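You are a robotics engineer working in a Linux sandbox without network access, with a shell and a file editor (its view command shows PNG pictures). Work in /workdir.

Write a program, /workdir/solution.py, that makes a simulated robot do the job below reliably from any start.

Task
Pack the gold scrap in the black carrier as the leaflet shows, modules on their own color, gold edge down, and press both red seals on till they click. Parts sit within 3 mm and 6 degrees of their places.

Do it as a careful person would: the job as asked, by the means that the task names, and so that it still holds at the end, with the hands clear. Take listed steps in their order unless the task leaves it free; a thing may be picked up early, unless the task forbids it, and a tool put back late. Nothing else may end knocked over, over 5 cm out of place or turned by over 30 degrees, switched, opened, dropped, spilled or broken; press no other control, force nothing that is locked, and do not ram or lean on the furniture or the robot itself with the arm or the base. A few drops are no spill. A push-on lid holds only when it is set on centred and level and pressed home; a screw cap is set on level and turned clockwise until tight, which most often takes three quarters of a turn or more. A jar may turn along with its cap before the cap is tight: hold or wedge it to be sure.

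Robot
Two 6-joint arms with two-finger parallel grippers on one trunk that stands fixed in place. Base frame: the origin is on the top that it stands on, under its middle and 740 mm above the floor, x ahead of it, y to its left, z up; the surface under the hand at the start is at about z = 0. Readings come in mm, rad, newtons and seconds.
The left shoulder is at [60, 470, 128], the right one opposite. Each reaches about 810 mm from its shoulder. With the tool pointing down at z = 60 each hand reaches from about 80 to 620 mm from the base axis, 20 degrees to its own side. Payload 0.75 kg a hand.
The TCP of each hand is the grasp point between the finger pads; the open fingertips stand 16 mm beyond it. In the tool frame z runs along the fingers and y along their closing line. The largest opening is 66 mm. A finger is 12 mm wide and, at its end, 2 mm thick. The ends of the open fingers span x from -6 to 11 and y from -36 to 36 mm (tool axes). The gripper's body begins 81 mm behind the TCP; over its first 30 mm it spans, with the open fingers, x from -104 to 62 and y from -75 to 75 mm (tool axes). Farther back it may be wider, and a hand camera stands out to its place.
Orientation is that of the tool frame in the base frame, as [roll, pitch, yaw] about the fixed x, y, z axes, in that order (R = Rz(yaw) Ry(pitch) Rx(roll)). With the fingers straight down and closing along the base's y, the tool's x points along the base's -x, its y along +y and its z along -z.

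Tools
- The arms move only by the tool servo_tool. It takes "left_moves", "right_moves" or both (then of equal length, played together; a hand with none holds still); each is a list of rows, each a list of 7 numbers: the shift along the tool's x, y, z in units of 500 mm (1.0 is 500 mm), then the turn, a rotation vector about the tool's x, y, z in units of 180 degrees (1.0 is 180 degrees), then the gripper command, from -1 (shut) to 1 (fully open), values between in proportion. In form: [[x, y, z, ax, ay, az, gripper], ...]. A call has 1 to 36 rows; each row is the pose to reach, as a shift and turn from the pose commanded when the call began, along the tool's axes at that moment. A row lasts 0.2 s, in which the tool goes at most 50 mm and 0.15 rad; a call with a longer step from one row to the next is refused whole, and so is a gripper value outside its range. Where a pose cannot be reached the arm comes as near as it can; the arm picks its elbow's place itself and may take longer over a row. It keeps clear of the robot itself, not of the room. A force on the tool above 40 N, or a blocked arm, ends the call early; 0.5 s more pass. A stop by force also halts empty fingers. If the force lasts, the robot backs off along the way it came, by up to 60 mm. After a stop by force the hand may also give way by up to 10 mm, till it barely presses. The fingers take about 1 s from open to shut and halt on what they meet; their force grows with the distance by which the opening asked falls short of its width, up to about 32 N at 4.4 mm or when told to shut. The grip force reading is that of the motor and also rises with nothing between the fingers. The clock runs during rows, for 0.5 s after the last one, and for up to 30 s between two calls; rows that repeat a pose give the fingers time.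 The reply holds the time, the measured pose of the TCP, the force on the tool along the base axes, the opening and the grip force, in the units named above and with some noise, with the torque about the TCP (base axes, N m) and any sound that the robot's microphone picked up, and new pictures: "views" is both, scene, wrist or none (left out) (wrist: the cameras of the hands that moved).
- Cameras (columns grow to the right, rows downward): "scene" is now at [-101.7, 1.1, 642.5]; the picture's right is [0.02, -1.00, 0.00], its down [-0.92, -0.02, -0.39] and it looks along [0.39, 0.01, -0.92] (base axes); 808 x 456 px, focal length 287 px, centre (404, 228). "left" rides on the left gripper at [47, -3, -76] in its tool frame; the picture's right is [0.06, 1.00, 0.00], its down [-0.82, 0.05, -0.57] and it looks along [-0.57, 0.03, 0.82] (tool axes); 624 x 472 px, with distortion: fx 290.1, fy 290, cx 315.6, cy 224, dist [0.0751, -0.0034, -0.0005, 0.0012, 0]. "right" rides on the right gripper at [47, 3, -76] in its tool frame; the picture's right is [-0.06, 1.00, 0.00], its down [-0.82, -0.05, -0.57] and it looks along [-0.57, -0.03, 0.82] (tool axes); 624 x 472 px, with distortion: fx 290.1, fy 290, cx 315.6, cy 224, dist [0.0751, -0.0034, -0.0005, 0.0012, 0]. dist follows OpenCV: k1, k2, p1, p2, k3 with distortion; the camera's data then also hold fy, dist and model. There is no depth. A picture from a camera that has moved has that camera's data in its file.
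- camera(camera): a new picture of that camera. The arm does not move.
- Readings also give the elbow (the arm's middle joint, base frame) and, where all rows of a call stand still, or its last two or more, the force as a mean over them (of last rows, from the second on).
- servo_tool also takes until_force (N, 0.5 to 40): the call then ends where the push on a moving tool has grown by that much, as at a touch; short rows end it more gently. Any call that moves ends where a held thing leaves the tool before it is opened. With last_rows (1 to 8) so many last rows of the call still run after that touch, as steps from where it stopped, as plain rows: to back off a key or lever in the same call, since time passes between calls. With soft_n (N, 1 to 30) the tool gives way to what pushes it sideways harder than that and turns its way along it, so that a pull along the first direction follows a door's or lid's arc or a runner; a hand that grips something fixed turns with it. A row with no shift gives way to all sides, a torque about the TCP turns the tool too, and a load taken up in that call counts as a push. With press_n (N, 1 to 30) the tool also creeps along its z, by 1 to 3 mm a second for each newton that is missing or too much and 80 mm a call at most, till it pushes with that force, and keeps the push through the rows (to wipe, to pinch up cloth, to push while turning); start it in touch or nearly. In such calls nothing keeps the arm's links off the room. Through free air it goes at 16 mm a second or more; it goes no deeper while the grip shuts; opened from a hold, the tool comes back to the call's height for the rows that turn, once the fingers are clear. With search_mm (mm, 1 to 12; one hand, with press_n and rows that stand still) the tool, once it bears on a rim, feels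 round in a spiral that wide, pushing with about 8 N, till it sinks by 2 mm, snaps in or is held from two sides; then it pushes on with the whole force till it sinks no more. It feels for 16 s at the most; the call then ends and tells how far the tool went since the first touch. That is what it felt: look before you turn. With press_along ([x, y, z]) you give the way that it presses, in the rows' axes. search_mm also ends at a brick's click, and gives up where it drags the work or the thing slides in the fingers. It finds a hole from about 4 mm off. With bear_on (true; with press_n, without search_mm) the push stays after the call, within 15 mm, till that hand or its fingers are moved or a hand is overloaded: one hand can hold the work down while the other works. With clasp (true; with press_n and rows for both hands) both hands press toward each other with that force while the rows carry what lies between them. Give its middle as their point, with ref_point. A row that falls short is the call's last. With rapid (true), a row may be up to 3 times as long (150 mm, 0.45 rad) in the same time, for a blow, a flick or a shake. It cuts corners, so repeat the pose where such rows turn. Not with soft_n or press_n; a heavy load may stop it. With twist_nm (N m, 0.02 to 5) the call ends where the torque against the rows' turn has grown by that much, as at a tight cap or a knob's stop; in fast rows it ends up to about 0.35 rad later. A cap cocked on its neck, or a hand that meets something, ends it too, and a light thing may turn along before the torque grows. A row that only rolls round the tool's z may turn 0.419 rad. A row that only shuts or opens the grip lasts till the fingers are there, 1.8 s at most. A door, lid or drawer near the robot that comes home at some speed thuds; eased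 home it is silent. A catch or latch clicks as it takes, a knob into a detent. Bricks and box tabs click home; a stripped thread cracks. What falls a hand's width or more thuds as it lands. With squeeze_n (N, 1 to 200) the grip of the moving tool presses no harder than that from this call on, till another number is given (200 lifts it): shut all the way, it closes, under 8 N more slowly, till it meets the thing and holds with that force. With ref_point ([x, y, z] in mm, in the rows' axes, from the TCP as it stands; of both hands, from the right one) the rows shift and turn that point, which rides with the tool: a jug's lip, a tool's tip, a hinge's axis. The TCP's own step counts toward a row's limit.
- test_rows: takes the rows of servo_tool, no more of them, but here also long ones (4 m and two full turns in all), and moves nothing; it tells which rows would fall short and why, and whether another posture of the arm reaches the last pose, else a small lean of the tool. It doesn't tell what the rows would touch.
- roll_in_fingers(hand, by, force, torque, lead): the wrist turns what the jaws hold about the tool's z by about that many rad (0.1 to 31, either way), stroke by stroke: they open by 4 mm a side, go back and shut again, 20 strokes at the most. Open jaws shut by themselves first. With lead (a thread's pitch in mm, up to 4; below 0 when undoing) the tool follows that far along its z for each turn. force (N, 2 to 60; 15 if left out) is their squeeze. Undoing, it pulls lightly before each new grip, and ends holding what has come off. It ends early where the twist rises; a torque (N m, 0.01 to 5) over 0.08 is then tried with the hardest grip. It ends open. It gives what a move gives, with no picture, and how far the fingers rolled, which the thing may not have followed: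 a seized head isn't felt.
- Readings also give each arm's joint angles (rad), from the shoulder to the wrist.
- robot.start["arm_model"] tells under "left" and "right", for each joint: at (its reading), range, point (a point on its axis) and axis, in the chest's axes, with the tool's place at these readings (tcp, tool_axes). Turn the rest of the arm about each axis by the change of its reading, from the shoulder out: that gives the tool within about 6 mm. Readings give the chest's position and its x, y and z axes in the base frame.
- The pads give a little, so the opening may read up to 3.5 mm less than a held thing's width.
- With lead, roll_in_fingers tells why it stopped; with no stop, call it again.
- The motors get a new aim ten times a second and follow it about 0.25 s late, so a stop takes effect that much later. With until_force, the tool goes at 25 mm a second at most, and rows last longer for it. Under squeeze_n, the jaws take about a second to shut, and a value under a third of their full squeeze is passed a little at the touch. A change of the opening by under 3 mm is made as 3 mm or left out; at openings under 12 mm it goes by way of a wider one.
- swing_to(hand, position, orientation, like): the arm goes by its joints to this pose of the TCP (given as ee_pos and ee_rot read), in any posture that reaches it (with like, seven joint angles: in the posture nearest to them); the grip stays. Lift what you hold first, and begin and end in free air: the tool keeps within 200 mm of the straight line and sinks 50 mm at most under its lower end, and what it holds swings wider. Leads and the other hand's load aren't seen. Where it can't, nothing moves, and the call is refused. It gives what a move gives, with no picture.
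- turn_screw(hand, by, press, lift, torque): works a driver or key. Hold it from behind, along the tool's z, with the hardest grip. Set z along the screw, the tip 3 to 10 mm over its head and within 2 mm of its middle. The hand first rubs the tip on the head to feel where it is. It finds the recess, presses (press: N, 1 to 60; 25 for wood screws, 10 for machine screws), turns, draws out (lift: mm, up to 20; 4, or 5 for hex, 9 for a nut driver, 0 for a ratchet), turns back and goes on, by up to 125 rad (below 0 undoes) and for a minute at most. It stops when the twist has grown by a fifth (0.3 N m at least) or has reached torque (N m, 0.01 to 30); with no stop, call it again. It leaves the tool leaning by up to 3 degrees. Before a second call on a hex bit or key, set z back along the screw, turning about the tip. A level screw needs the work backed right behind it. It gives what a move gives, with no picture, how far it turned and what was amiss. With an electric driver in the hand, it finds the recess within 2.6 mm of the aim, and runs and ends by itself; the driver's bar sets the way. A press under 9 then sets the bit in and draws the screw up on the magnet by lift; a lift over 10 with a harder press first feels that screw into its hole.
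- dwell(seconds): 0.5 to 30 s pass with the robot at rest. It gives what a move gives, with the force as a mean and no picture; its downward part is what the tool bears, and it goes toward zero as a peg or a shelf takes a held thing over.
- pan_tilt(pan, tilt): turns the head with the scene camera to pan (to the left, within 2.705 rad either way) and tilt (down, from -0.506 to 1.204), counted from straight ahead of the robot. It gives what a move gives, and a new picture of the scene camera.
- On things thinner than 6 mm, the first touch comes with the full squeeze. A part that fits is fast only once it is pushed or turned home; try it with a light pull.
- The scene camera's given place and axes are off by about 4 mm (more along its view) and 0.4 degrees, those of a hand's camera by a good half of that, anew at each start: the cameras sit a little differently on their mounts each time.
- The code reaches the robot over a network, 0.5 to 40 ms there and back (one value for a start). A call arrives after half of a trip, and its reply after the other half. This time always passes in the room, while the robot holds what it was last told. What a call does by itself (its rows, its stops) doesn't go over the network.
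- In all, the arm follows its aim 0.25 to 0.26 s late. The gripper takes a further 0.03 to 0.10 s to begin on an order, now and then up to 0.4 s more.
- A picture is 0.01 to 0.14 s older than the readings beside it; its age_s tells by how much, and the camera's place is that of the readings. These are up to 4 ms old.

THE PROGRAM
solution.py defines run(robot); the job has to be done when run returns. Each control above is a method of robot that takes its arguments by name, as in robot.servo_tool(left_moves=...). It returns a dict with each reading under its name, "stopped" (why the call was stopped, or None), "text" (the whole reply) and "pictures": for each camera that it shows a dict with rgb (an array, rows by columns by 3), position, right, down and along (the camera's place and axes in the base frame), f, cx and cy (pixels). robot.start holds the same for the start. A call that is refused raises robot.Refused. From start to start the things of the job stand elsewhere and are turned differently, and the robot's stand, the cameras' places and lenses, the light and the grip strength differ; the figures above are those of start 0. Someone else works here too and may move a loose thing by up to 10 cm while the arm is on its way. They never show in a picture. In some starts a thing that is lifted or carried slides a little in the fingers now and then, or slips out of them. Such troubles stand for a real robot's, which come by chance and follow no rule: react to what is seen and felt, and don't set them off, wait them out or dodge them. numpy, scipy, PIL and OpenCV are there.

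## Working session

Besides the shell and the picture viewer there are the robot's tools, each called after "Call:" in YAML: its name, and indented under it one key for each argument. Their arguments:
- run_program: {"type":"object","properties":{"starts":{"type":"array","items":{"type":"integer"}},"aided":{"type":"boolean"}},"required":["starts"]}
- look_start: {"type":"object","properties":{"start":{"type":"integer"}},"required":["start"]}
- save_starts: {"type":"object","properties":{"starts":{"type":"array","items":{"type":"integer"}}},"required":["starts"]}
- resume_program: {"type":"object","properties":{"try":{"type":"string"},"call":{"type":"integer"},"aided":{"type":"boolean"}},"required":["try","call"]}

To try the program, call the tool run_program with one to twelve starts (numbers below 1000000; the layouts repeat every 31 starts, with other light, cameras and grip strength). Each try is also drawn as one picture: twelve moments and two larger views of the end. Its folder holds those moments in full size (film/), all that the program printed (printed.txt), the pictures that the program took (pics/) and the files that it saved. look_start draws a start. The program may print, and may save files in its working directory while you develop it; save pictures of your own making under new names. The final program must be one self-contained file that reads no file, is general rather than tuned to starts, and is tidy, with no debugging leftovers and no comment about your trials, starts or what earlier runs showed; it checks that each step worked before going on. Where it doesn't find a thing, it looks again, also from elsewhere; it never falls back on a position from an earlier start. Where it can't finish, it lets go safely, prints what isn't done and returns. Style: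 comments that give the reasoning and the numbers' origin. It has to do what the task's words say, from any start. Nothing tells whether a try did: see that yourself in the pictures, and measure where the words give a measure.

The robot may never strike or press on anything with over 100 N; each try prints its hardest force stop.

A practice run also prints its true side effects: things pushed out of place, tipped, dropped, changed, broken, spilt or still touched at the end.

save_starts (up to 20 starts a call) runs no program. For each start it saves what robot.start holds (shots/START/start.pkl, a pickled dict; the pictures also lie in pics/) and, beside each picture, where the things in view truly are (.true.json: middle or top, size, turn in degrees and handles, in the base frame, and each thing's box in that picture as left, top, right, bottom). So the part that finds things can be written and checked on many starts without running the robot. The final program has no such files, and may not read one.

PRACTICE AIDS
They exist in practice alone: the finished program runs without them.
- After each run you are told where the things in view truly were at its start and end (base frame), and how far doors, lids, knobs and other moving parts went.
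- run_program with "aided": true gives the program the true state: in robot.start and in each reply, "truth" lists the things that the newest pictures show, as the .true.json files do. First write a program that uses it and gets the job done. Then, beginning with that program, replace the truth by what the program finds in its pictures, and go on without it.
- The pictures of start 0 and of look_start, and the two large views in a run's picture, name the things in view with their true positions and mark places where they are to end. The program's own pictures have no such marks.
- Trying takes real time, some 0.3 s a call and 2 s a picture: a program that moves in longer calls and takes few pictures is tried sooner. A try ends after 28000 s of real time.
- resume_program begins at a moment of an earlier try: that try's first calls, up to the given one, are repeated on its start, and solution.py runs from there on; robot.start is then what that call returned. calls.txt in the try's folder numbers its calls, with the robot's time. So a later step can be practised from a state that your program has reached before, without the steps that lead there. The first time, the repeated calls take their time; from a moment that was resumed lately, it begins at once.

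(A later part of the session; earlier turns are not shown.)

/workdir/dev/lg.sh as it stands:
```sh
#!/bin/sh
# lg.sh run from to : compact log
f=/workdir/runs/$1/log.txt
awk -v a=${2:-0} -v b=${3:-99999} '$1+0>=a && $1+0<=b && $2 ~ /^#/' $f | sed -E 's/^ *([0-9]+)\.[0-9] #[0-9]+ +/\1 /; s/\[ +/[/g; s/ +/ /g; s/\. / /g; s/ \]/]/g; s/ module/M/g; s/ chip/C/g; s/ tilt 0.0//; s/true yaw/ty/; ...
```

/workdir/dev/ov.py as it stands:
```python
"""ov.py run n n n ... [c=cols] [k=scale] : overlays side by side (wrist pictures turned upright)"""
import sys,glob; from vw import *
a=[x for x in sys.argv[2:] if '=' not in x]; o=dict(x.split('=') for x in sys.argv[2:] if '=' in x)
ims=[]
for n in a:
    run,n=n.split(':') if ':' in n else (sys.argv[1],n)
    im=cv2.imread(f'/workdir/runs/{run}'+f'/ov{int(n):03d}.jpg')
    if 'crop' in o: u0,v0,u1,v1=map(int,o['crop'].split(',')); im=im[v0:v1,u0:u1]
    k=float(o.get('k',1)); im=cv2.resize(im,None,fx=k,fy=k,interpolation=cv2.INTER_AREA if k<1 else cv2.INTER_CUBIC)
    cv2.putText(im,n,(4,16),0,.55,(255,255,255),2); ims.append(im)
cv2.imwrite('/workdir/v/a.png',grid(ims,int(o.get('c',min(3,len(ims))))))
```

View /workdir/v/a.png

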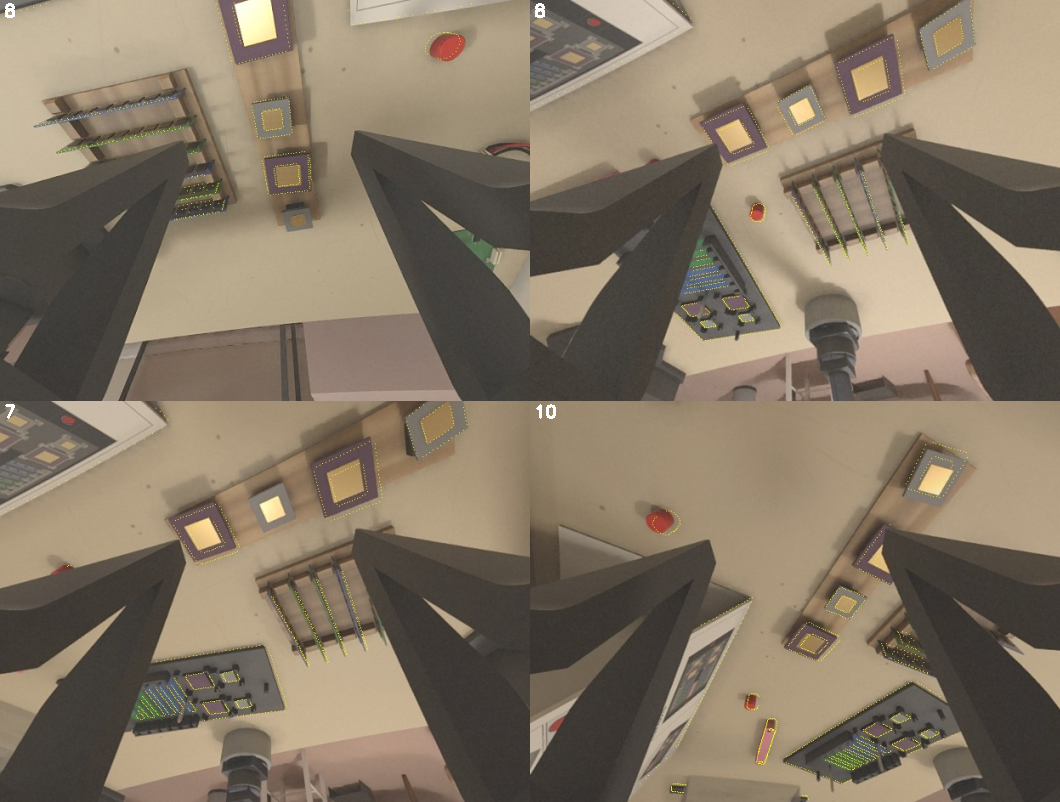

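```bash
cd /workdir/dev; W=200 ./lg.sh 016_start25 48 140 | grep -v "look" | cut -c1-200
```

```text
50 ok smallC1 12/21e1.9s0.2 19/50e2.4s0.8 13/37e2.4s1.5 57/80e5.9s0.8 [418.8 -490.6 0] yaw -3.1 ERR [-1.2 -9.6 -16] ty -95.0 tilt 0
50 PACK greenM2 [-100 0 8.] yaw 90.0
50 take right greenM2 G([-32 0 19.] z [0 0 -1.] x [-1 0 -0.])
55 ok greenM2 35/56e2.5s0.9 37/56e2.6s0.5 [283.6 -326.6 8] yaw -0.2 ERR [-1.4 4.4 -0] ty -90.0 tilt 0
57 grip r 16 -> 15.6 F 0.1
59 approach r miss [2.19 2.14 3.88 7.94 -11.93 -0.38] lead [-2 -3 -1 1 -2 -3.] q2 2.40
62 approach r miss [0.26 0.03 1.6 0.06 -1.01 1.58] lead [-2 -1 1 1 -5 -3.] q2 2.42
64 grip r 0 -> 2.9 F 28.2
66 !! servo_tool stopped in row 6 (right hand): the held thing left the tool; the commanded pose is now the measured one []
66 TROUBLE the right arm was stopped: stopped in row 6 (right hand): the held thing left the tool; the commanded pose is now the measured one
66 regroup
66 TROUBLE the greenM has slipped out
66 PACK greenM2 [-100 0 8.] yaw 90.0
66 find greenM2 [282.88 -328.15 59.83]
66 park right
71 FAIL greenM2 34/93e2.4s0.6 33/93e2.2s1.7 33/93e2.2s0.5 25/93e1.8s0.6 [282.9 -328.2 59.8] yaw 0.1 tilt 0.3 ERR [1.8 3.8 51.8] ty -90.0 tilt 0
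73 FAIL greenM2 33/93e2.2s1.6 35/93e2.4s0.6 20/56e0.8s0.4 19/56e0.8s0.2 [282.9 -328.2 59.8] yaw 0.1 tilt 0.3 ERR [1.8 3.8 51.8] ty -90.0 tilt 0
73 hunt greenM2 [282.88 -328.15 59.83]
78 FAIL greenM2 28/56e1.5s0.2 26/56e1.5s0.3 29/56e1.6s0.2 31/56e2.1s0.1 [282.9 -328.2 59.8] yaw 0.1 tilt 0.3 ERR [1.8 3.8 51.8] ty -90.0 tilt 0
81 ok greenM2 16/33e1.8s0.3 29/56e1.7s0.1 39/56e2.0s0.0 39/56e2.0s0.0 [259.7 -321.1 -0] yaw -0.1 ERR [-21.3 10.9 -8] ty -90.0 tilt 0
81 take right greenM2 G([32 0 19.] z [0 0 -1.] x [1 0 -0.])
86 ok greenM2 32/56e2.1s2.6 32/56e2.1s1.7 [259.9 -324.1 0] yaw 0.1 ERR [-21.1 7.9 -8] ty -90.0 tilt 0
87 grip r 16 -> 15.6 F 0.1
90 approach r miss [-0.24 -0.61 -0.81 0.89 -0.57 -3.17] lead [-1 -1 -3 1 -1 -4.] q2 2.32
93 approach r miss [-0.02 1.46 -0.14 -2.34 -2.02 2.33] lead [-5 -2 -1 3 0 -8.] q2 2.33
95 grip r 0 -> 2.9 F 28.4
96 insert right [-100 0 8.] yaw 90.0
115 ok carrier0 294/294e20.8s1.7 [279.6 -99.8 -0] yaw 171.4 ERR [-2.4 4.2 -0] ty 171.0 tilt 0
115 ok greenM2 76/112e4.0s3.7 76/112e4.0s1.7 [380.3 -118.3 74.8] yaw -98.3 tilt 0.6 nudge [2.31 -0.02 -2.72 -0.04 3.52 -0.06] ERR [1.4 19.7 -1.2] ty 171.0 tilt 1
115 ok carrier0 252/259e19.4s3.5 [279.9 -99.6 -0] yaw 171.4 ERR [-2.1 4.4 -0] ty 171.0 tilt 0
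118 approach r miss [0.49 -0.21 -2.34 -7.29 8.25 -3.36] lead [-3 -12 7 3 -9 -11.] q2 1.62
118 ok carrier0 277/277e20.7s1.1 [280 -99.6 -0] yaw 171.4 ERR [-2 4.4 -0] ty 171.0 tilt 0
118 ok greenM2 67/103e3.9s0.9 67/103e3.9s0.9 [380.8 -108.5 38.1] yaw -98.7 tilt 3.6 nudge [2.63 -0.29 -5.19 -0.14 3.48 -0.22] ERR [1.8 20.6 0.1] ty 171.0 tilt 4
118 ok carrier0 211/211e18.8s2.0 [279.9 -99.6 -0] yaw 171.4 ERR [-2.1 4.4 -0] ty 171.0 tilt 0
122 approach r miss [-1.54 0.42 -4.43 -3.17 5.3 -0.45] lead [-5 -16 4 2 -6 -12.] q2 1.65
124 approach r miss [-1.35 -0.07 -4.64 -5.02 5.5 1.59] lead [-6 -21 2 2 -3 -12.] q2 1.65
127 approach r miss [1.05 -1.47 -1.14 -1.49 -0.28 2.19] lead [-5 -22 1 2 -2 -9.] q2 1.65
130 approach r miss [-0.52 -1.28 -1.95 -1.96 -0.13 -1.17] lead [-4 -22 -2 3 0 -10.] q2 1.65
133 approach r miss [-0.36 0.62 1.25 -2.28 -1.75 -0.75] lead [-5 -21 -1 4 -2 -12.] q2 1.64
133 ok carrier0 271/271e19.7s0.8 [280 -99.6 -0] yaw 171.4 ERR [-2 4.4 -0] ty 171.0 tilt 0
133 ok greenM2 64/106e3.6s1.2 66/106e3.7s0.9 [379.3 -110.6 35.4] yaw -98.5 tilt 3.6 nudge [2.72 -0.45 -5.29 -0.2 3.61 -0.33] ERR [1.2 20.5 0.4] ty 171.0 tilt 3
133 ok carrier0 202/202e19.5s1.0 [279.9 -99.6 -0] yaw 171.4 ERR [-2.1 4.4 -0] ty 171.0 tilt 0
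136 ok carrier0 262/269e18.0s0.3 [279.9 -99.5 -0] yaw 171.3 ERR [-2.1 4.5 -0] ty 171.0 tilt 0
136 ok greenM2 20/113e1.0s2.0 69/110e3.7s2.2 [380 -116.6 15.1] yaw -98.3 tilt 8.5 nudge [6.01 -0.5 -1.56 -0.38 13.51 -0.46] ERR [1.3 20.6 -3.1] ty 171.0 tilt 9
136 ok carrier0 144/146e18.6s1.4 [280 -99.6 -0] yaw 171.3 ERR [-2 4.4 -0] ty 171.0 tilt 0
136 misfit [1.3 -0.7 7.6] z [17.4 17.4 -2.2 -2.2] F [-6.4, -6.0, 15.3] w 2.9 aim-q [-1.6 -1 -14.6]
138 ok carrier0 262/263e19.2s0.4 [280 -99.6 -0] yaw 171.3 ERR [-2 4.5 -0] ty 171.0 tilt 0
138 ok greenM2 72/110e3.8s0.7 72/110e3.8s0.8 [379.9 -116.5 15.2] yaw -98.2 tilt 8.5 nudge [6.27 -0.58 -1.77 -0.55 13.47 -0.59] ERR [1.2 19.7 -2.9] ty 171.0 tilt 9
138 ok carrier0 142/143e18.0s0.8 [280 -99.5 -0] yaw 171.3 ERR [-2 4.5 -0] ty 171.0 tilt 0
138 misfit [1.5 -0.6 7.5] z [17.3 17.3 -2.3 -2.3] F [-4.5, -4.0, 14.1] w 2.9 aim-q [-3.6 -0.4 -14.4]
```

```bash
cd /workdir/dev; grep -n "PACK\|TROUBLE\|hand_over" ../runs/016_start4/log.txt | cut -c1-150 | head -24; t=$(grep "PACK blue" ../runs/016_start4/log.txt | sed -n 3p | awk '{print int($1)}'); W=200 ./lg.sh 016_start4 $t $((t+85)) | grep -v "look\|carrier0" | cut -c1-200
```

```text
36:  44.4 #22 PACK green module2 [-100.    0.    8.] yaw 90.0 tilt 0.0
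44:  69.0 #32 hand_over right [190. -60.  85.] yaw 60.0 tilt 0.0 G([32. -0. 21.] z [-0.34  0.   -0.94] x [ 0.94 -0.   -0.34])
90: 137.5 #68 PACK green module1 [-80.   0.   8.] yaw 90.0 tilt 0.0
98: 156.7 #77 hand_over right [190. -60.  85.] yaw -80.0 tilt 0.0 G([-32.   0.  21.] z [ 0.34  0.   -0.94] x [-0.94  0.   -0.34])
144: 232.4 #114 PACK green module0 [-60.   0.   8.] yaw 90.0 tilt 0.0
196: 326.6 #152 PACK blue module2 [-40.   0.   8.] yaw 90.0 tilt 0.0
241: 407.2 #184 PACK blue module1 [-20.   0.   8.] yaw 90.0 tilt 0.0
286: 492.1 #218 PACK blue module0 [0. 0. 8.] yaw 90.0 tilt 0.0
325: 538.7 #248 TROUBLE the blue module does not go down into its place
327: 538.7 #248 PACK blue module0 [0. 0. 8.] yaw 90.0 tilt 0.0
359: 592.0 #271 TROUBLE the blue module does not go down into its place
361: 592.0 #271 PACK blue module0 [0. 0. 8.] yaw 90.0 tilt 0.0
392: 610.2 #290 TROUBLE the blue module does not go down into its place
394: 610.2 #290 PACK blue module0 [0. 0. 8.] yaw 90.0 tilt 0.0
425: 628.4 #309 TROUBLE the blue module does not go down into its place
427: 628.4 #309 PACK blue module0 [0. 0. 8.] yaw 90.0 tilt 0.0
460: 645.2 #328 TROUBLE the blue module does not go down into its place
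492 grip r 66 -> 65.9 F 0.1
492 verify right blueM1 [-20 0 8.] yaw -90.0
492 ok blueM1 57/61e4.6s0.5 56/60e4.1s0.7 [202 48 7.3] yaw 179.9 tilt 0.7 ERR [-2 -1.1 -0.7] ty 91.0 tilt 0
492 ok blueM1 34/56e2.3s0.5 37/56e2.4s0.6 [201.9 48.2 7.5] yaw -179.8 tilt 0.2 ERR [-2 -0.8 -0.5] ty 91.0 tilt 0
492 misfit [-0.2 0.1 -0.5] z [-0.4 -0.4 -0.6 -0.6] 
492 PACK blueM0 [0 0 8.] yaw 90.0
492 take right blueM0 G([32 0 19.] z [0 0 -1.] x [1 0 -0.])
501 ok blueM0 23/56e1.8s1.5 24/56e1.9s0.7 [163.4 -335.3 8] yaw -0.9 tilt 0.1 ERR [-21.6 -0.3 -0] ty -90.0 tilt 0
502 grip r 16 -> 16.2 F 0.1
505 approach r miss [0.04 1.44 2.03 7.27 -10.39 6.83] lead [-2 -3 2 -1 -5 0.] q2 2.56
507 approach r miss [-0.06 -0.38 -0.21 1.16 -1.07 2.06] lead [-1 -2 0 -1 -3 2.] q2 2.58
509 grip r 0 -> 3.0 F 25.8
511 insert right [0 0 8.] yaw -90.0
520 ok blueM0 74/107e3.5s1.9 73/107e3.5s1.0 [210.2 26.3 71.2] yaw 180.0 tilt 4.1 nudge [-1.95 -0.04 0.97 -0.04 -0.07 -0.07] ERR [13.1 -1.6 0.1] ty 90.0 tilt 4
524 approach r miss [2.4 -0.84 -4.25 -13.14 3.46 -0.92] lead [4 -14 8 -2 -12 8.] q2 1.20
524 ok blueM0 69/99e3.7s0.6 70/99e3.7s0.6 [211.1 26.5 36.9] yaw 180.0 tilt 3.7 nudge [-3.19 -0.11 1.01 -0.11 0.03 -0.15] ERR [13.1 -1.3 0.8] ty 90.0 tilt 4
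527 approach r miss [0.63 -1.05 -4.05 -4.63 4.05 -4.61] lead [6 -17 5 -4 -9 7.] q2 1.23
530 approach r miss [-0.22 -0.39 -1.11 -2.92 -0.98 -2.15] lead [5 -18 4 -3 -9 5.] q2 1.23
530 ok blueM0 70/103e3.3s0.9 69/103e3.3s0.3 [205.3 27.5 33.6] yaw 179.8 tilt 4.0 nudge [-3.09 -0.13 0.81 -0.17 0.04 -0.16] ERR [13.3 -0.5 0.5] ty 90.0 tilt 4
533 ok blueM0 13/85e0.6s3.2 42/78e2.4s2.7 [204.5 28.6 14.4] yaw -180.0 tilt 8.9 nudge [-1.23 -0.28 6.47 -0.29 9.9 -0.15] ERR [15.7 -0.9 -3.7] ty 90.0 tilt 9
533 misfit [2.2 1.3 6.2] z [16.3 16.2 -3.9 -3.9] F [0.1, -7.7, 15.7] w 3.0 aim-q [-3.3 -0.6 -15.7]
535 ok blueM0 41/78e2.2s1.0 41/78e1.9s0.5 [204 28.7 14.4] yaw -180.0 tilt 8.9 nudge [-0.67 -0.38 6.37 -0.34 9.89 -0.16] ERR [15.3 -1.8 -3.8] ty 90.0 tilt 9
535 misfit [1.9 1.2 6.2] z [16.2 16.2 -3.8 -3.8] F [-0.2, -3.6, 15.6] w 3.0 aim-q [-5.7 -1.4 -15.5]
538 TROUBLE the blueM does not go down into its place
538 regroup
538 PACK blueM0 [0 0 8.] yaw 90.0
538 insert right [0 0 8.] yaw -90.0
538 park left
576 ok blueM0 69/117e3.2s1.5 70/117e3.2s0.8 [202 27.7 71.9] yaw -179.7 tilt 4.1 nudge [-0.3 -0.41 6.21 -0.39 9.69 -0.31] ERR [13.9 -1.2 0.9] ty 90.0 tilt 4
```

```bash
cd /workdir/dev; W=170 ./lg.sh 016_start4 0 40 | grep "rack\|M[0-9?]\|look" | cut -c1-170; grep "blue module0" ../runs/016_start4/log.txt | grep -v PACK | head -3 | cut -c1-200; W=170 ./lg.sh 016_start4 500 521 | grep look
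```

```text
5 look 1 scene
5 ok rack0 4/23e0.5s3.3 33/315e6.0s0.8 24/200e1.8s0.9 241/314e16.4s0.7 [180.3 -272.3 -0] yaw -0.8 
15 look 2 left
18 look 3 left
30 look 4 right
33 look 5 right
36 look 6 right
36 ok rack0 114/254e10.4s2.6 120/255e11.9s2.4 [179.6 -270.3 -0.1] yaw -0.9 
36 ok blueM? 26/33e3.2s0.2 26/33e3.2s0.2 [163.4 -335.6 8] yaw -1.1 ERR [-21.6 -0.6 -0] ty -90.0 tilt 0
36 ok greenM? 31/49e2.4s0.2 31/49e2.4s0.1 [177.1 -309.7 7.9] yaw -0.8 ERR [-7.9 -0.7 -0.1] ty -90.0 tilt 0
36 ok blueM? 36/52e3.0s0.2 36/52e3.0s0.2 [175.5 -283.9 7.9] yaw -1.2 ERR [-9.5 -0.9 -0.1] ty -90.0 tilt 0
36 ok greenM? 36/56e2.3s0.1 36/56e2.3s0.1 [177.2 -257.9 7.9] yaw -1.0 ERR [-7.8 -0.9 -0.1] ty -90.0 tilt 0
36 ok greenM? 44/56e2.6s0.1 44/56e2.6s0.1 [179.5 -231.7 7.9] yaw -0.9 ERR [-5.5 -0.7 -0.1] ty -90.0 tilt 0
36 ok blueM? 34/52e2.3s0.1 34/52e2.3s0.1 [176.4 -205.8 7.9] yaw -0.9 ERR [-8.6 -0.8 -0.1] ty -90.0 tilt 0
 492.1 #218 take right blue module0 G([32.  0. 19.] z [-0.  0. -1.] x [ 1. -0. -0.])
 501.0 #221    ok   blue module0 23/56e1.8s1.5 24/56e1.9s0.7 [ 163.4 -335.3    8. ] yaw -0.9 tilt 0.1  ERR [-21.6  -0.3  -0. ] true yaw -90.0 tilt 0
 520.8 #231    ok   blue module0 74/107e3.5s1.9 73/107e3.5s1.0 [210.2  26.3  71.2] yaw 180.0 tilt 4.1 nudge [-1.95 -0.04  0.97 -0.04 -0.07 -0.07] ERR [13.1 -1.6  0.1] true yaw 90.0 tilt 4
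501 look 68 right
520 look 69 left
520 look 70 right
```

```bash
cd /workdir/dev; python3 ov.py 016_start4 6 68 69 016_start25:13 c=2 k=0.9; W=170 ./lg.sh 016_start25 76 87 | grep look
```

```text
78 look 13 right
81 look 14 right
86 look 15 right
```

View /workdir/v/a.png

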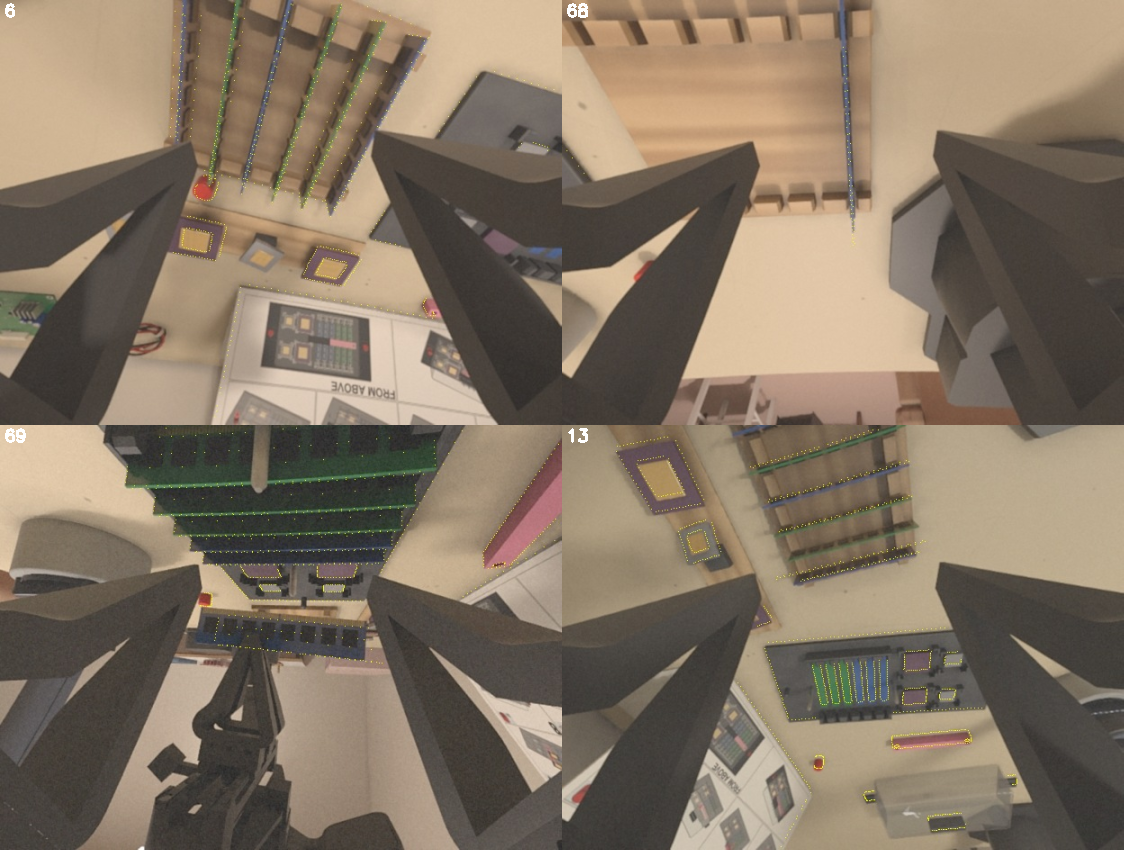

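```bash
cd /workdir/dev; grep -n "PACK\|TROUBLE" ../runs/016_start21/log.txt | cut -c1-110 | sed -n 7,44p;  t=$(grep "PACK large" ../runs/016_start21/log.txt | sed -n 1p | awk '{print int($1)}'); W=200 ./lg.sh 016_start21 $t $((t+150)) | grep -v "look\|carrier0" | cut -c1-180 | head -70
```

```text
345: 591.2 #250 PACK large chip1 [ 48.  -38.   13.4] yaw 0.0 tilt 0.0
438: 688.6 #305 TROUBLE the large chip does not go down into its place
440: 690.2 #306 PACK large chip1 [ 48.  -38.   13.4] yaw 0.0 tilt 0.0
482: 713.0 #327 PACK large chip0 [48.  38.  13.4] yaw 0.0 tilt 0.0
556: 781.6 #369 TROUBLE the right hand does not settle where it should
558: 783.1 #370 PACK large chip0 [48.  38.  13.4] yaw 0.0 tilt 0.0
681: 846.5 #428 PACK small chip0 [ 99.  -38.   13.4] yaw 0.0 tilt 0.0
799: 961.2 #496 TROUBLE the small chip does not go down into its place
801: 962.8 #497 PACK small chip0 [ 99.  -38.   13.4] yaw 0.0 tilt 0.0
908:1056.3 #555 TROUBLE the small chip does not go down into its place
910:1057.8 #556 PACK small chip0 [ 99.  -38.   13.4] yaw 0.0 tilt 0.0
982:1145.5 #595 TROUBLE the right hand does not settle where it should
984:1147.9 #596 PACK small chip0 [ 99.  -38.   13.4] yaw 0.0 tilt 0.0
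1096:1262.9 #655 TROUBLE the small chip does not go down into its place
1098:1264.4 #656 PACK small chip0 [ 99.  -38.   13.4] yaw 0.0 tilt 0.0
1167:1369.7 #696 PACK small chip1 [99.  38.  13.4] yaw 0.0 tilt 0.0
1236:1465.2 #742 TROUBLE the right hand does not settle where it should
1238:1467.5 #743 PACK small chip1 [99.  38.  13.4] yaw 0.0 tilt 0.0
1297:1522.2 #775 TROUBLE the right hand does not settle where it should
1299:1524.5 #776 PACK small chip1 [99.  38.  13.4] yaw 0.0 tilt 0.0
1352:1571.8 #805 TROUBLE the right hand does not settle where it should
1354:1574.2 #806 PACK small chip1 [99.  38.  13.4] yaw 0.0 tilt 0.0
1478:1632.2 #865 TROUBLE the small chip does not go down into its place
1480:1633.8 #866 PACK small chip1 [99.  38.  13.4] yaw 0.0 tilt 0.0
1581:1683.3 #914 PACK bar0 [-50.   0.  38.] yaw 0.0 tilt 0.0
1659:1759.2 #963 PACK lid0 [0. 0. 8.] yaw 0.0 tilt 0.0
1674:1791.2 #977 TROUBLE the carrier is not where it was
1676:1791.2 #977 PACK lid0 [0. 0. 8.] yaw 0.0 tilt 0.0
1685:1809.3 #984 TROUBLE the carrier is not where it was
1687:1809.3 #984 PACK lid0 [0. 0. 8.] yaw 0.0 tilt 0.0
1696:1827.7 #991 TROUBLE the carrier is not where it was
1698:1827.7 #991 PACK lid0 [0. 0. 8.] yaw 0.0 tilt 0.0
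1707:1846.1 #998 TROUBLE the carrier is not where it was
1709:1846.1 #998 PACK lid0 [0. 0. 8.] yaw 0.0 tilt 0.0
1718:1864.7 #1005 TROUBLE the carrier is not where it was
591 grip r 66 -> 65.9 F 0.1
591 verify right blueM0 [0 0 8.] yaw 90.0
591 ok blueM0 56/61e4.4s0.6 55/60e4.3s0.5 [168.9 22.3 7.3] yaw 11.2 tilt 0.4 ERR [-4 0.2 -0.7] ty -79.0 tilt 0
591 ok blueM0 44/56e2.9s0.2 20/56e1.1s0.9 [169.1 22.1 7.2] yaw 10.9 tilt 0.5 ERR [-3.8 0 -0.8] ty -79.0 tilt 0
591 misfit [-0.8 -0.2 -0.8] z [-1 -1 -0.5 -0.5] 
591 PACK largeC1 [48 -38 13.4] yaw 0.0
591 take right largeC1 G([0 0 1.] z [0 0 -1.] x [-1 0 -0.])
591 park left
615 ok largeC1 107/108e6.8s2.9 [424.9 -171.5 15.9] yaw -0.3 ERR [-5.1 -1.5 -0.1] ty -90.0 tilt 0
616 grip r 60 -> 60.1 F 0.1
618 approach r miss [-2.58 3.63 3.93 3.23 -8.11 2.61] lead [-4 -9 -2 1 -1 -4.] q2 1.47
621 approach r miss [-1.12 0.51 0.99 -0.56 -0.84 1.7] lead [-5 -7 -3 1 -1 -5.] q2 1.48
624 grip r 0 -> 47.7 F 32.7
625 ok largeC1 87/95e6.3s1.1 88/95e6.4s0.6 [425.5 -172.9 67.7] yaw -0.0 tilt 1.1 nudge [-0.57 -0.05 1.4 0.03 0.23 0.1] ERR [-3.4 -1.8 -1.3] ty -90.0 tilt 1
625 insert right [48 -38 13.4] yaw 90.0
650 ok largeC1 51/108e2.3s1.3 54/108e2.5s0.7 [143.7 -35.4 61.9] yaw 10.9 tilt 0.4 nudge [-0.6 -0.05 1.44 -0.01 -0.19 0.1] ERR [-3.4 0.6 -0.1] ty -79.0 tilt 0
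650 ok largeC1 77/95e5.7s1.0 78/96e5.7s0.3 [143.5 -35.6 61.5] yaw 11.0 tilt 0.3 nudge [-0.63 -0.06 1.46 0.04 0.02 0.1] ERR [-3.5 0.4 -0.5] ty -79.0 tilt 0
653 approach r miss [-0.08 0.56 1.18 3.16 3.86 1.68] lead [-4 -6 -1 -4 -2 0.] q2 1.61
653 ok largeC1 48/103e2.7s1.1 47/103e2.7s0.3 [141 -32.1 29.4] yaw 11.0 tilt 0.2 nudge [-0.61 -0.07 1.41 0.07 -0.2 0.11] ERR [-4 -0.1 -0.6] ty -79.0 tilt 0
653 ok largeC1 89/95e6.2s1.3 [141.1 -32 28.5] yaw 10.9 tilt 0.3 nudge [-0.58 -0.07 1.42 0.08 0 0.12] ERR [-3.9 0 -0.5] ty -79.0 tilt 0
657 approach r miss [0.62 0.41 -1.46 -6.35 -0.87 2.82] lead [-3 -10 3 -2 -6 2.] q2 1.61
659 approach r miss [1.3 0.44 0.3 0.93 -1.55 -2.07] lead [-2 -10 4 -1 -6 1.] q2 1.62
662 approach r miss [-2.31 -0.74 -1.98 -0.37 5.31 -2] lead [-3 -11 2 -4 -4 1.] q2 1.63
665 approach r miss [-0.99 -0.21 1.4 3.93 -1.09 -1.96] lead [-4 -8 0 -4 -3 -1.] q2 1.62
668 approach r miss [0.8 0.7 0.41 1.37 -3.52 0.04] lead [-4 -9 1 -2 -3 -2.] q2 1.62
670 approach r miss [0.75 -0.19 0.34 -2.34 5.17 -0.02] lead [-3 -9 2 -4 -5 1.] q2 1.62
670 ok largeC1 32/83e2.2s1.4 31/83e2.2s0.4 [142 -33.1 21.7] yaw 10.9 tilt 0.1 nudge [-0.58 -0.07 1.37 0.08 -0.26 0.12] ERR [-4 -0.1 -0.3] ty -79.0 tilt 0
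670 ok largeC1 85/95e6.0s1.3 83/96e5.7s0.2 [142.2 -32.9 21.2] yaw 10.9 tilt 0.4 nudge [-0.63 -0.07 1.45 0.1 0 0.12] ERR [-3.7 0.1 -0.8] ty -79.0 tilt 0
672 ok largeC1 30/79e2.2s0.8 30/79e2.2s0.2 [142.6 -33.4 18.5] yaw 11.0 tilt 0.3 nudge [-0.6 -0.07 1.37 0.1 -0.04 0.12] ERR [-4.4 -0.4 -0.5] ty -79.0 tilt 0
672 ok largeC1 85/95e5.9s0.8 85/95e5.9s0.2 [142.7 -33.1 18.3] yaw 11.0 tilt 0.3 nudge [-0.6 -0.08 1.39 0.11 0.19 0.12] ERR [-4.3 -0.1 -0.7] ty -79.0 tilt 0
672 misfit [1.5 -0.8 4.8] z [4.7 4.9 5 4.8] F [-1.3, -2.4, 15.8] w 47.7 aim-q [-1.3 0.7 -5.8]
674 ok largeC1 32/79e2.3s1.0 32/79e2.3s0.1 [142.7 -33.3 18.3] yaw 11.0 tilt 0.3 nudge [-0.54 -0.08 1.28 0.11 0.15 0.12] ERR [-4.3 -0.3 -0.7] ty -79.0 tilt 0
674 ok largeC1 85/95e5.8s0.8 85/96e5.8s0.1 [142.8 -33 18.3] yaw 10.9 tilt 0.3 nudge [-0.56 -0.09 1.36 0.12 0.35 0.12] ERR [-4.2 0 -0.7] ty -79.0 tilt 0
674 misfit [1.5 -0.8 4.7] z [4.6 4.8 4.9 4.7] F [-0.9, -2.8, 14.5] w 47.7 aim-q [-3.7 1.8 -5.9]
676 ok largeC1 32/79e2.2s0.9 33/79e2.3s0.2 [142.8 -33.1 18.3] yaw 10.7 tilt 0.3 nudge [-0.51 -0.09 1.27 0.12 0.24 0.12] ERR [-4.2 -0.1 -0.7] ty -79.0 tilt 0
676 ok largeC1 85/95e5.9s1.1 82/96e5.7s0.2 [142.8 -33 18.2] yaw 10.8 tilt 0.3 nudge [-0.55 -0.09 1.34 0.12 0.51 0.12] ERR [-4.1 0 -0.8] ty -79.0 tilt 0
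676 misfit [1.6 -0.8 4.7] z [4.5 4.7 4.9 4.7] F [0.3, -2.6, 11.8] w 47.7 aim-q [-5.9 3 -5.9]
678 ok largeC1 31/79e2.2s1.0 30/79e2.2s0.2 [142.9 -33 18.4] yaw 10.7 tilt 0.2 nudge [-0.47 -0.09 1.23 0.12 0.46 0.12] ERR [-4.1 0 -0.6] ty -79.0 tilt 0
678 ok largeC1 84/95e6.0s0.8 85/96e5.9s0.1 [143.1 -32.8 18.2] yaw 10.6 tilt 0.3 nudge [-0.53 -0.09 1.3 0.12 0.67 0.12] ERR [-3.9 0.2 -0.8] ty -79.0 tilt 0
678 misfit [1.6 -0.6 4.7] z [4.5 4.6 4.8 4.7] F [0.5, -5.7, 12.0] w 47.7 aim-q [-8.5 3.8 -6.1]
679 FAIL largeC1 27/77e2.0s2.5 34/76e2.3s0.9 [143.1 -32.6 16.5] yaw 10.3 tilt 0.1 nudge [-0.53 -0.09 1.3 0.12 0.67 0.12] ERR [-3.9 0.4 -1.5] ty -80.0 tilt 4
679 ok largeC1 74/94e4.9s2.7 81/94e5.8s0.7 [143.2 -32.5 16.8] yaw 10.3 tilt 1.0 nudge [-0.97 -0.09 1.14 0.13 -0.45 0.11] ERR [-2.8 0.5 -1.2] ty -80.0 tilt 4
679 misfit [1.7 -0.3 3.2] z [3.7 3.6 2.8 2.8] F [2.0, -3.6, 9.6] w 47.7 aim-q [-10.5 4.5 -4.4]
681 ok largeC1 30/77e2.1s3.5 30/76e2.2s1.1 [141.5 -31.5 15.9] yaw 10.2 tilt 1.4 nudge [-0.71 -0.09 0.73 0.14 -0.73 0.12] ERR [-3.5 0.4 -1.1] ty -80.0 tilt 6
681 ok largeC1 68/95e4.2s1.8 91/92e6.1s0.8 [142.5 -31.3 15.3] yaw 10.3 tilt 5.8 nudge [-1.39 -0.13 1.33 0.16 -5.13 0.11] ERR [-2.9 0.7 -1.7] ty -80.0 tilt 6
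681 misfit [0.8 0.7 1.7] z [4.2 4.2 -0.7 -0.7] F [1.8, -4.5, 8.9] w 47.9 aim-q [-11.8 3.8 -4.6]
683 ok largeC1 32/76e2.3s2.2 29/74e2.2s0.4 [142.2 -31.3 15.1] yaw 10.2 tilt 6.3 nudge [-1.3 -0.13 1.09 0.19 -5.56 0.13] ERR [-3.2 0.6 -0.9] ty -80.0 tilt 7
683 ok largeC1 88/91e6.2s1.1 [142.5 -31.1 15.3] yaw 10.3 tilt 6.4 nudge [-1.33 -0.14 1.09 0.21 -5.68 0.14] ERR [-3 0.8 -0.8] ty -80.0 tilt 7
683 misfit [0.6 0.7 1.7] z [4.4 4.4 -1 -1] F [3.0, -4.8, 14.8] w 47.7 aim-q [-13.5 2 -5.7]
684 ok largeC1 30/68e2.4s1.1 30/72e2.3s0.3 [142.1 -31.2 14.6] yaw 10.0 tilt 6.4 nudge [-1.27 -0.14 0.96 0.21 -5.52 0.14] ERR [-3.3 0.7 -1.5] ty -80.0 tilt 5
684 ok largeC1 76/92e5.6s2.1 89/92e6.1s0.6 [142.3 -31.2 14.4] yaw 10.0 tilt 5.6 nudge [-1.39 -0.14 1.03 0.23 -4.81 0.12] ERR [-3 0.7 -1.6] ty -80.0 tilt 5
684 misfit [0.5 0.6 0.9] z [3.1 3.5 -1.3 -1.7] F [4.8, 1.6, 11.3] w 47.9 aim-q [-15.2 0.3 -5.4]
688 TROUBLE the largeC does not go down into its place
688 regroup
690 PACK largeC1 [48 -38 13.4] yaw 0.0
690 insert right [48 -38 13.4] yaw 90.0
692 ok largeC1 52/108e2.5s1.3 54/108e2.6s0.4 [143.7 -32.4 62.5] yaw 10.9 tilt 0.3 nudge [-1.33 -0.14 0.94 0.23 -4.46 0.12] ERR [-3.3 0.6 -0.5] ty -79.0 tilt 2
692 ok largeC1 80/94e5.8s1.7 83/94e5.9s0.7 [143.7 -32.4 62.2] yaw 10.9 tilt 0.8 nudge [-1.11 -0.14 0.83 0.26 -3.76 0.1] ERR [-3.3 0.7 -0.8] ty -79.0 tilt 2
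696 approach r miss [-1.22 0.97 -0.23 -5.94 -2.37 2.32] lead [-7 -15 11 0 -13 -4.] q2 1.58
696 ok largeC1 43/103e2.5s0.9 43/103e2.5s0.3 [140.4 -31.2 28] yaw 11.1 tilt 0.4 nudge [-1.11 -0.14 0.77 0.29 -3.81 0.11] ERR [-3.6 -0.2 -1] ty -79.0 tilt 1
696 ok largeC1 88/94e6.2s1.5 [140.7 -31.2 27.9] yaw 11.1 tilt 0.7 nudge [-1.04 -0.14 0.74 0.32 -3.37 0.08] ERR [-3.3 -0.2 -1.1] ty -79.0 tilt 1
700 approach r miss [1.42 -0.88 -0.6 3.32 -1.81 -1.76] lead [-5 -13 7 1 -8 -3.] q2 1.61
702 approach r miss [0.34 -1.47 0.92 1.38 -2.26 0.29] lead [-5 -9 2 2 -7 -3.] q2 1.61
705 approach r miss [-0.37 0.31 -0.98 0.44 2.78 2.24] lead [-5 -10 2 1 -6 -2.] q2 1.60
705 ok largeC1 38/83e2.4s1.0 30/87e1.5s0.5 [140.9 -31.9 20.2] yaw 11.1 nudge [-1 -0.14 0.67 0.34 -3.5 0.08] ERR [-4.1 0.1 -0.8] ty -79.0 tilt 1
705 ok largeC1 79/94e5.7s1.2 79/94e5.6s0.6 [141 -32.1 19.8] yaw 11.1 tilt 0.4 nudge [-1.03 -0.14 0.76 0.35 -3.1 0.07] ERR [-3.9 -0.1 -1.2] ty -79.0 tilt 1
707 ok largeC1 29/63e1.9s1.4 32/66e2.9s0.4 [141.9 -32.2 13.2] yaw 11.0 tilt 1.5 nudge [-0.73 -0.14 0.31 0.41 -4.62 0.09] ERR [-3.2 -0.3 -0.8] ty -79.0 tilt 0
707 ok largeC1 69/90e5.2s3.2 83/90e5.9s0.5 [141.9 -32.1 13.1] yaw 10.9 tilt 0.4 nudge [-1.07 -0.11 0.74 0.4 -3.27 0.11] ERR [-3.1 -0.1 -0.9] ty -79.0 tilt 0
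707 misfit [0.6 0 -0.4] z [-0.4 -0.2 -0.3 -0.6] F [-0.6, -0.2, 6.9] w 47.7 aim-q [-0.4 0.4 -0.7]
707 release right
```

```bash
cd /workdir/dev; W=200 ./lg.sh 016_start21 846 962 | grep -v "look\|carrier0" | awk '!/ok smallC/ || (NR%2==0)' | cut -c1-175 | head -50; echo; W=200 ./lg.sh 016_start21 1400 1466 | grep -v "look\|carrier0" | cut -c1-175 | head -32
```

```text
846 grip r 66 -> 65.8 F 0.0
846 verify right largeC0 [48 38 13.4] yaw 0.0
846 ok largeC0 66/71e4.3s0.7 66/71e4.3s0.3 [215.1 -19.5 13.1] yaw -79.7 tilt 0.5 ERR [-3.8 -0.6 -0.9] ty -169.0 tilt 0
846 ok largeC0 101/104e6.2s2.5 [215.8 -20.2 13.2] yaw -79.6 tilt 1.5 ERR [-3.1 -1.3 -0.8] ty -169.0 tilt 0
846 misfit [-0.4 -0.4 -0.3] z [-0.8 -1 0.2 0.4] 
846 PACK smallC0 [99 -38 13.4] yaw 0.0
846 take right smallC0 G([0 0 1.] z [0 0 -1.] x [0 1 -0.])
850 ok smallC0 79/80e7.1s0.8 [426.6 -261.3 12.1] yaw 4.2 tilt 37.1 ERR [-3.4 -3.7 -3.7] ty -84.0 tilt 37
852 grip r 46 -> 45.8 F 0.1
854 approach r miss [-1.36 -0.48 -0.13 -4.94 -6.96 6.58] lead [-4 -6 -3 1 2 5.] q2 1.97
857 approach r miss [1.04 -0.22 0.64 -2.27 6.19 -2.86] lead [-4 -7 1 6 -1 -3.] q2 1.96
859 grip r 0 -> 33.9 F 32.8
861 insert right [99 -38 13.4] yaw 90.0
861 park left
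903 FAIL smallC0 26/80e2.7s1.2 26/80e2.0s1.1 [153 -82.6 61.6] yaw 10.7 tilt 0.7 nudge [0.2 -0.12 0.12 -0.08 -0.09 0.11] ERR [-4 -0.6 -1.4] ty -80.0 tilt 0
906 approach r miss [-1.39 -0.08 -0.61 2.17 7.1 -0.08] lead [-3 -7 -2 -3 2 1.] q2 1.85
906 ok smallC0 39/65e4.4s1.3 40/65e4.5s0.6 [151.6 -84.4 27.6] yaw 10.6 tilt 0.5 nudge [0.36 0 -0.19 -0.34 0.29 0.39] ERR [-3.4 -1.4 -0.4] ty -79.0 tilt 1
910 approach r miss [-0.58 0.63 0.31 -3.23 -0.08 -5.84] lead [-4 -8 1 -2 -2 -4.] q2 1.85
913 approach r miss [2.61 0.04 -0.09 -3.07 -0.56 5.13] lead [-1 -10 5 -1 -4 2.] q2 1.85
915 approach r miss [-1.47 0.38 0.2 -1.75 -2.87 1.08] lead [-3 -10 5 0 -5 -0.] q2 1.85
918 approach r miss [-0.98 0.18 -0.32 1.97 -1.25 -7.86] lead [-4 -10 4 0 -4 -5.] q2 1.86
921 approach r miss [-0.17 -1.11 0.69 0.72 0.08 -1.86] lead [-4 -8 2 0 -3 -5.] q2 1.86
924 approach r miss [-0.93 0.3 0.78 1.67 0.23 -0.88] lead [-5 -7 2 0 -4 -6.] q2 1.85
926 approach r miss [0.37 -0.4 -0.51 -0.12 -0.89 3.11] lead [-5 -7 1 0 -3 -5.] q2 1.86
926 ok smallC0 37/80e3.9s1.3 36/80e3.0s1.2 [152.2 -84.6 20.4] yaw 10.9 tilt 0.3 nudge [0.29 0.01 -0.2 -0.44 0.07 0.4] ERR [-3.8 -1.6 -0.6] ty -79.0 tilt 1
930 approach r miss [-1.26 -1.04 0.21 3.53 0.29 2.21] lead [-6 -5 -2 0 0 -5.] q2 1.86
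933 approach r miss [-0.52 -0.03 0.24 -2.01 2.32 2.16] lead [-6 -5 -1 -1 -2 -4.] q2 1.85
933 ok smallC0 36/80e3.9s1.6 36/80e3.2s1.2 [151.1 -84.2 21.2] yaw 10.8 tilt 0.2 nudge [0.23 0.03 -0.23 -0.46 -0.16 0.42] ERR [-4.9 -1.2 -0.8] ty -79.0 tilt 1
936 approach r miss [0.81 0.27 -0.82 -1.25 -1.69 -2.61] lead [-5 -7 0 0 -2 -5.] q2 1.86
936 ok smallC0 41/64e4.6s0.9 41/64e4.6s0.1 [153.7 -84 20.1] yaw 10.6 tilt 0.2 nudge [0.36 0.03 -0.28 -0.46 -0.18 0.43] ERR [-3.3 -1 -0.9] ty -79.0 tilt 1
940 approach r miss [-0.2 1.44 0.69 0.13 1.32 -0.66] lead [-6 -8 2 -1 -3 -5.] q2 1.85
942 approach r miss [-1.06 1.65 -0.61 0.29 0.41 2.31] lead [-7 -10 4 -1 -3 -5.] q2 1.85
945 approach r miss [-0.18 0.05 -0.7 0.09 1.43 -2.68] lead [-7 -10 4 -2 -3 -6.] q2 1.86
945 ok smallC0 37/80e4.0s1.4 33/80e2.9s1.3 [151.4 -84 20.3] yaw 10.6 tilt 0.1 nudge [0.26 0.04 -0.33 -0.49 -0.23 0.43] ERR [-4.6 -1 -0.7] ty -80.0 tilt 0
947 ok smallC0 35/80e4.1s1.6 36/80e3.3s1.2 [151.9 -83.1 18.1] yaw 10.6 tilt 0.4 nudge [0.29 0.04 -0.37 -0.54 -0.34 0.42] ERR [-5.1 -1.1 -0.9] ty -79.0 tilt 0
947 misfit [2.4 0.5 4.8] z [4.7 4.9 4.8 4.6] F [-1.8, -4.1, 15.8] w 33.9 aim-q [-2.2 -0.7 -5.7]
948 ok smallC0 43/64e4.8s1.1 43/64e4.8s0.2 [153.6 -82.7 18.3] yaw 10.8 tilt 0.7 nudge [0.42 0.05 -0.4 -0.62 -0.33 0.4] ERR [-3.5 -0.8 -0.7] ty -79.0 tilt 1
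948 misfit [2.4 0.5 4.7] z [4.7 5 4.8 4.5] F [-0.9, -1.0, 14.7] w 33.9 aim-q [-4.9 -1.1 -6.2]
950 ok smallC0 37/80e4.1s1.8 37/80e4.1s0.6 [151.8 -82.7 18] yaw 10.8 tilt 0.8 nudge [0.3 0.05 -0.47 -0.66 -0.52 0.4] ERR [-5.2 -0.7 -1] ty -79.0 tilt 1
950 misfit [2.4 0.5 4.8] z [4.8 5.1 4.8 4.4] F [-1.1, 0.8, 12.7] w 33.7 aim-q [-7 -1.8 -6.3]
951 ok smallC0 39/64e4.8s1.0 40/64e4.9s0.3 [153.5 -82.6 18.2] yaw 10.7 tilt 1.0 nudge [0.35 0.06 -0.48 -0.71 -0.61 0.38] ERR [-3.6 -0.6 -0.8] ty -79.0 tilt 1
951 misfit [2.4 0.4 4.7] z [4.8 5.1 4.6 4.3] F [0.7, 1.4, 11.9] w 33.7 aim-q [-9.4 -2.4 -5.9]
953 ok smallC0 36/80e4.1s1.3 39/80e4.2s0.6 [151.9 -82.6 17.9] yaw 10.4 tilt 1.3 nudge [0.27 0.06 -0.53 -0.73 -0.87 0.38] ERR [-5.2 -0.7 -1.1] ty -80.0 tilt 1
953 misfit [2.4 0.3 4.6] z [4.8 5 4.3 4.1] F [2.6, 2.1, 11.1] w 33.7 aim-q [-11.9 -2.8 -6.1]
954 ok smallC0 39/64e4.9s1.0 39/64e4.9s0.3 [153.3 -82.7 18.1] yaw 10.2 tilt 1.3 nudge [0.23 0.06 -0.46 -0.76 -1.09 0.36] ERR [-3.8 -0.7 -0.9] ty -80.0 tilt 1
954 misfit [2.3 0.1 4.5] z [4.9 5 4.2 4.1] F [3.2, 3.0, 9.7] w 33.7 aim-q [-14.2 -2.9 -6.2]
956 ok smallC0 36/80e4.0s1.5 38/80e3.4s1.2 [150.9 -83 17.8] yaw 9.9 tilt 1.4 nudge [0.14 0.07 -0.53 -0.79 -1.21 0.36] ERR [-5.2 -1.1 -1.2] ty -80.0 tilt 1
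956 misfit [1.4 -0.3 4.5] z [4.9 5 4.1 4] F [3.8, 4.4, 10.5] w 33.7 aim-q [-15.6 -2.7 -6.2]
957 ok smallC0 41/64e4.9s0.7 41/64e4.9s0.3 [151.8 -83 17.9] yaw 9.6 tilt 1.5 nudge [0.23 0.07 -0.39 -0.81 -1.22 0.34] ERR [-3.2 -1 -1.1] ty -80.0 tilt 1
957 misfit [1 -0.3 4.3] z [4.8 4.8 3.9 3.9] F [3.9, 3.7, 11.1] w 33.7 aim-q [-17.7 -2.5 -5.9]

1400 approach r miss [0.39 1.5 -0.85 1.15 -0.58 -2.26] lead [-6 -6 1 -2 -4 -5.] q2 1.38
1402 approach r miss [-0.18 -0.8 -1.43 2.43 -0.44 1.34] lead [-4 -7 -1 -2 -1 -2.] q2 1.39
1404 grip r 0 -> 34.0 F 32.6
1406 ok smallC1 29/65e3.4s1.1 30/65e3.5s0.5 [439.3 -389.8 67.4] yaw 87.9 tilt 41.2 nudge [-1.38 0.14 0.39 0.03 0.23 -0] ERR [-4 -3 -2.6] ty -90.0 tilt 38
1406 insert right [99 38 13.4] yaw -90.0
1419 FAIL smallC1 20/80e1.4s0.5 22/80e1.9s2.4 [227.4 -71.4 62.4] yaw -169.6 tilt 0.3 nudge [-1.38 0.14 0.39 0.03 0.23 -0] ERR [-3.6 0.6 -0.6] ty 11.0 tilt 4
1419 ok smallC1 41/65e4.8s1.5 43/65e5.1s1.1 [227.4 -72 62.5] yaw -169.5 tilt 1.1 nudge [-1.57 0.09 0.69 0.08 -1.13 -0.1] ERR [-3.6 0 -0.5] ty 11.0 tilt 4
1423 approach r miss [0.44 -0.88 -0.37 -0.73 -3.69 0.39] lead [-4 -5 -5 2 3 -4.] q2 1.81
1423 FAIL smallC1 23/80e1.8s2.6 25/80e2.0s0.7 [224.7 -71 27.4] yaw -169.3 tilt 0.2 nudge [-1.57 0.09 0.69 0.08 -1.13 -0.1] ERR [-4.3 1 -0.6] ty 11.0 tilt 3
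1423 ok smallC1 47/65e5.1s1.4 49/65e5.1s1.4 [224.9 -73 27.8] yaw -169.2 tilt 0.3 nudge [-1.35 0.03 0.37 0.27 -1.11 -0.25] ERR [-4.1 -1 -0.2] ty 11.0 tilt 3
1426 approach r miss [-0.98 0.09 -0.07 -5.29 2.37 4.02] lead [-5 -7 -3 3 -2 -3.] q2 1.81
1429 approach r miss [1.5 -0.02 1.78 -1.52 -2.17 -4.93] lead [-4 -6 0 5 -6 -7.] q2 1.81
1432 approach r miss [-0.6 0.15 -0.76 4.22 1.38 5.64] lead [-4 -6 -1 3 -3 -3.] q2 1.82
1434 approach r miss [0.12 0.7 -0.06 -1.78 -0.03 3.53] lead [-4 -7 1 3 -5 -2.] q2 1.81
1437 approach r miss [0.09 0.89 0.21 2.13 0.5 -3.46] lead [-5 -7 1 3 -4 -3.] q2 1.81
1440 approach r miss [-1.31 -0.03 0.03 -1.34 2.91 0.09] lead [-5 -7 1 2 -5 -4.] q2 1.81
1443 approach r miss [-0.33 -0.04 -0.11 2.88 -3.25 1.88] lead [-6 -6 -1 3 -3 -4.] q2 1.82
1443 FAIL smallC1 20/80e1.8s0.6 24/80e1.9s1.7 [223.8 -70.1 20.6] yaw -169.3 tilt 0.2 nudge [-1.35 0.03 0.37 0.27 -1.11 -0.25] ERR [-3.2 0.9 -0.4] ty 11.0 tilt 3
1443 ok smallC1 52/65e5.7s1.0 51/65e5.6s1.3 [223.7 -72 20.4] yaw -169.2 tilt 0.4 nudge [-1.34 -0.01 0.29 0.44 -1.23 -0.37] ERR [-3.3 -1 -0.6] ty 11.0 tilt 3
1446 approach r miss [0.48 0.34 -0.55 1.96 -0.19 0.71] lead [-5 -7 -1 2 -2 -3.] q2 1.81
1446 FAIL smallC1 20/80e1.9s1.6 22/80e1.9s1.1 [224.5 -69.8 20.2] yaw -169.3 tilt 0.1 nudge [-1.34 -0.01 0.29 0.44 -1.23 -0.37] ERR [-3.5 1.2 -0.8] ty 11.0 tilt 3
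1446 ok smallC1 52/65e5.7s0.9 52/65e5.7s1.1 [224.2 -72 20.5] yaw -169.3 tilt 0.2 nudge [-1.32 -0.04 0.21 0.6 -1.29 -0.45] ERR [-3.8 -1 -0.5] ty 11.0 tilt 3
1450 approach r miss [0.18 -0.98 1.05 2.12 1.55 1.28] lead [-4 -5 -2 1 -2 -0.] q2 1.81
1450 FAIL smallC1 18/80e1.8s1.5 13/80e1.1s1.9 [224.2 -71.1 21.8] yaw -169.3 tilt 0.2 nudge [-1.32 -0.04 0.21 0.6 -1.29 -0.45] ERR [-3.8 0.9 -0.2] ty 11.0 tilt 3
1450 ok smallC1 53/65e5.9s0.7 53/65e5.9s1.0 [224 -73.1 21.7] yaw -169.3 tilt 0.2 nudge [-1.32 -0.06 0.18 0.74 -1.37 -0.52] ERR [-4 -1.2 -0.3] ty 11.0 tilt 3
1453 approach r miss [1.12 0.86 0.27 -0.61 1.45 -4.82] lead [-4 -6 1 1 -3 -1.] q2 1.80
1456 approach r miss [0.09 -1.87 0.05 0.33 -3.51 -0.66] lead [-3 -4 -3 2 -1 -2.] q2 1.82
1458 approach r miss [1.15 0.17 -0.16 -4.23 4.77 -4.14] lead [-2 -6 0 1 -5 -2.] q2 1.80
1458 FAIL smallC1 23/80e2.1s1.4 16/80e1.4s1.2 [225.1 -70.1 20.6] yaw -169.6 tilt 0.4 nudge [-1.32 -0.06 0.18 0.74 -1.37 -0.52] ERR [-3.9 1 -0.4] ty 11.0 tilt 2
1458 ok smallC1 55/65e6.0s0.6 54/65e5.9s0.8 [225 -72.2 20.6] yaw -169.6 tilt 0.2 nudge [-1.32 -0.08 0.18 0.87 -1.51 -0.55] ERR [-4 -1.2 -0.4] ty 11.0 tilt 2
1462 approach r miss [1.98 -0.89 -1.04 -2 2.83 -3.91] lead [0 -7 1 0 -5 -1.] q2 1.80
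1465 approach r miss [-0.97 0.19 0.4 2.33 -4.77 1.65] lead [-1 -6 -1 2 -3 -2.] q2 1.81
```

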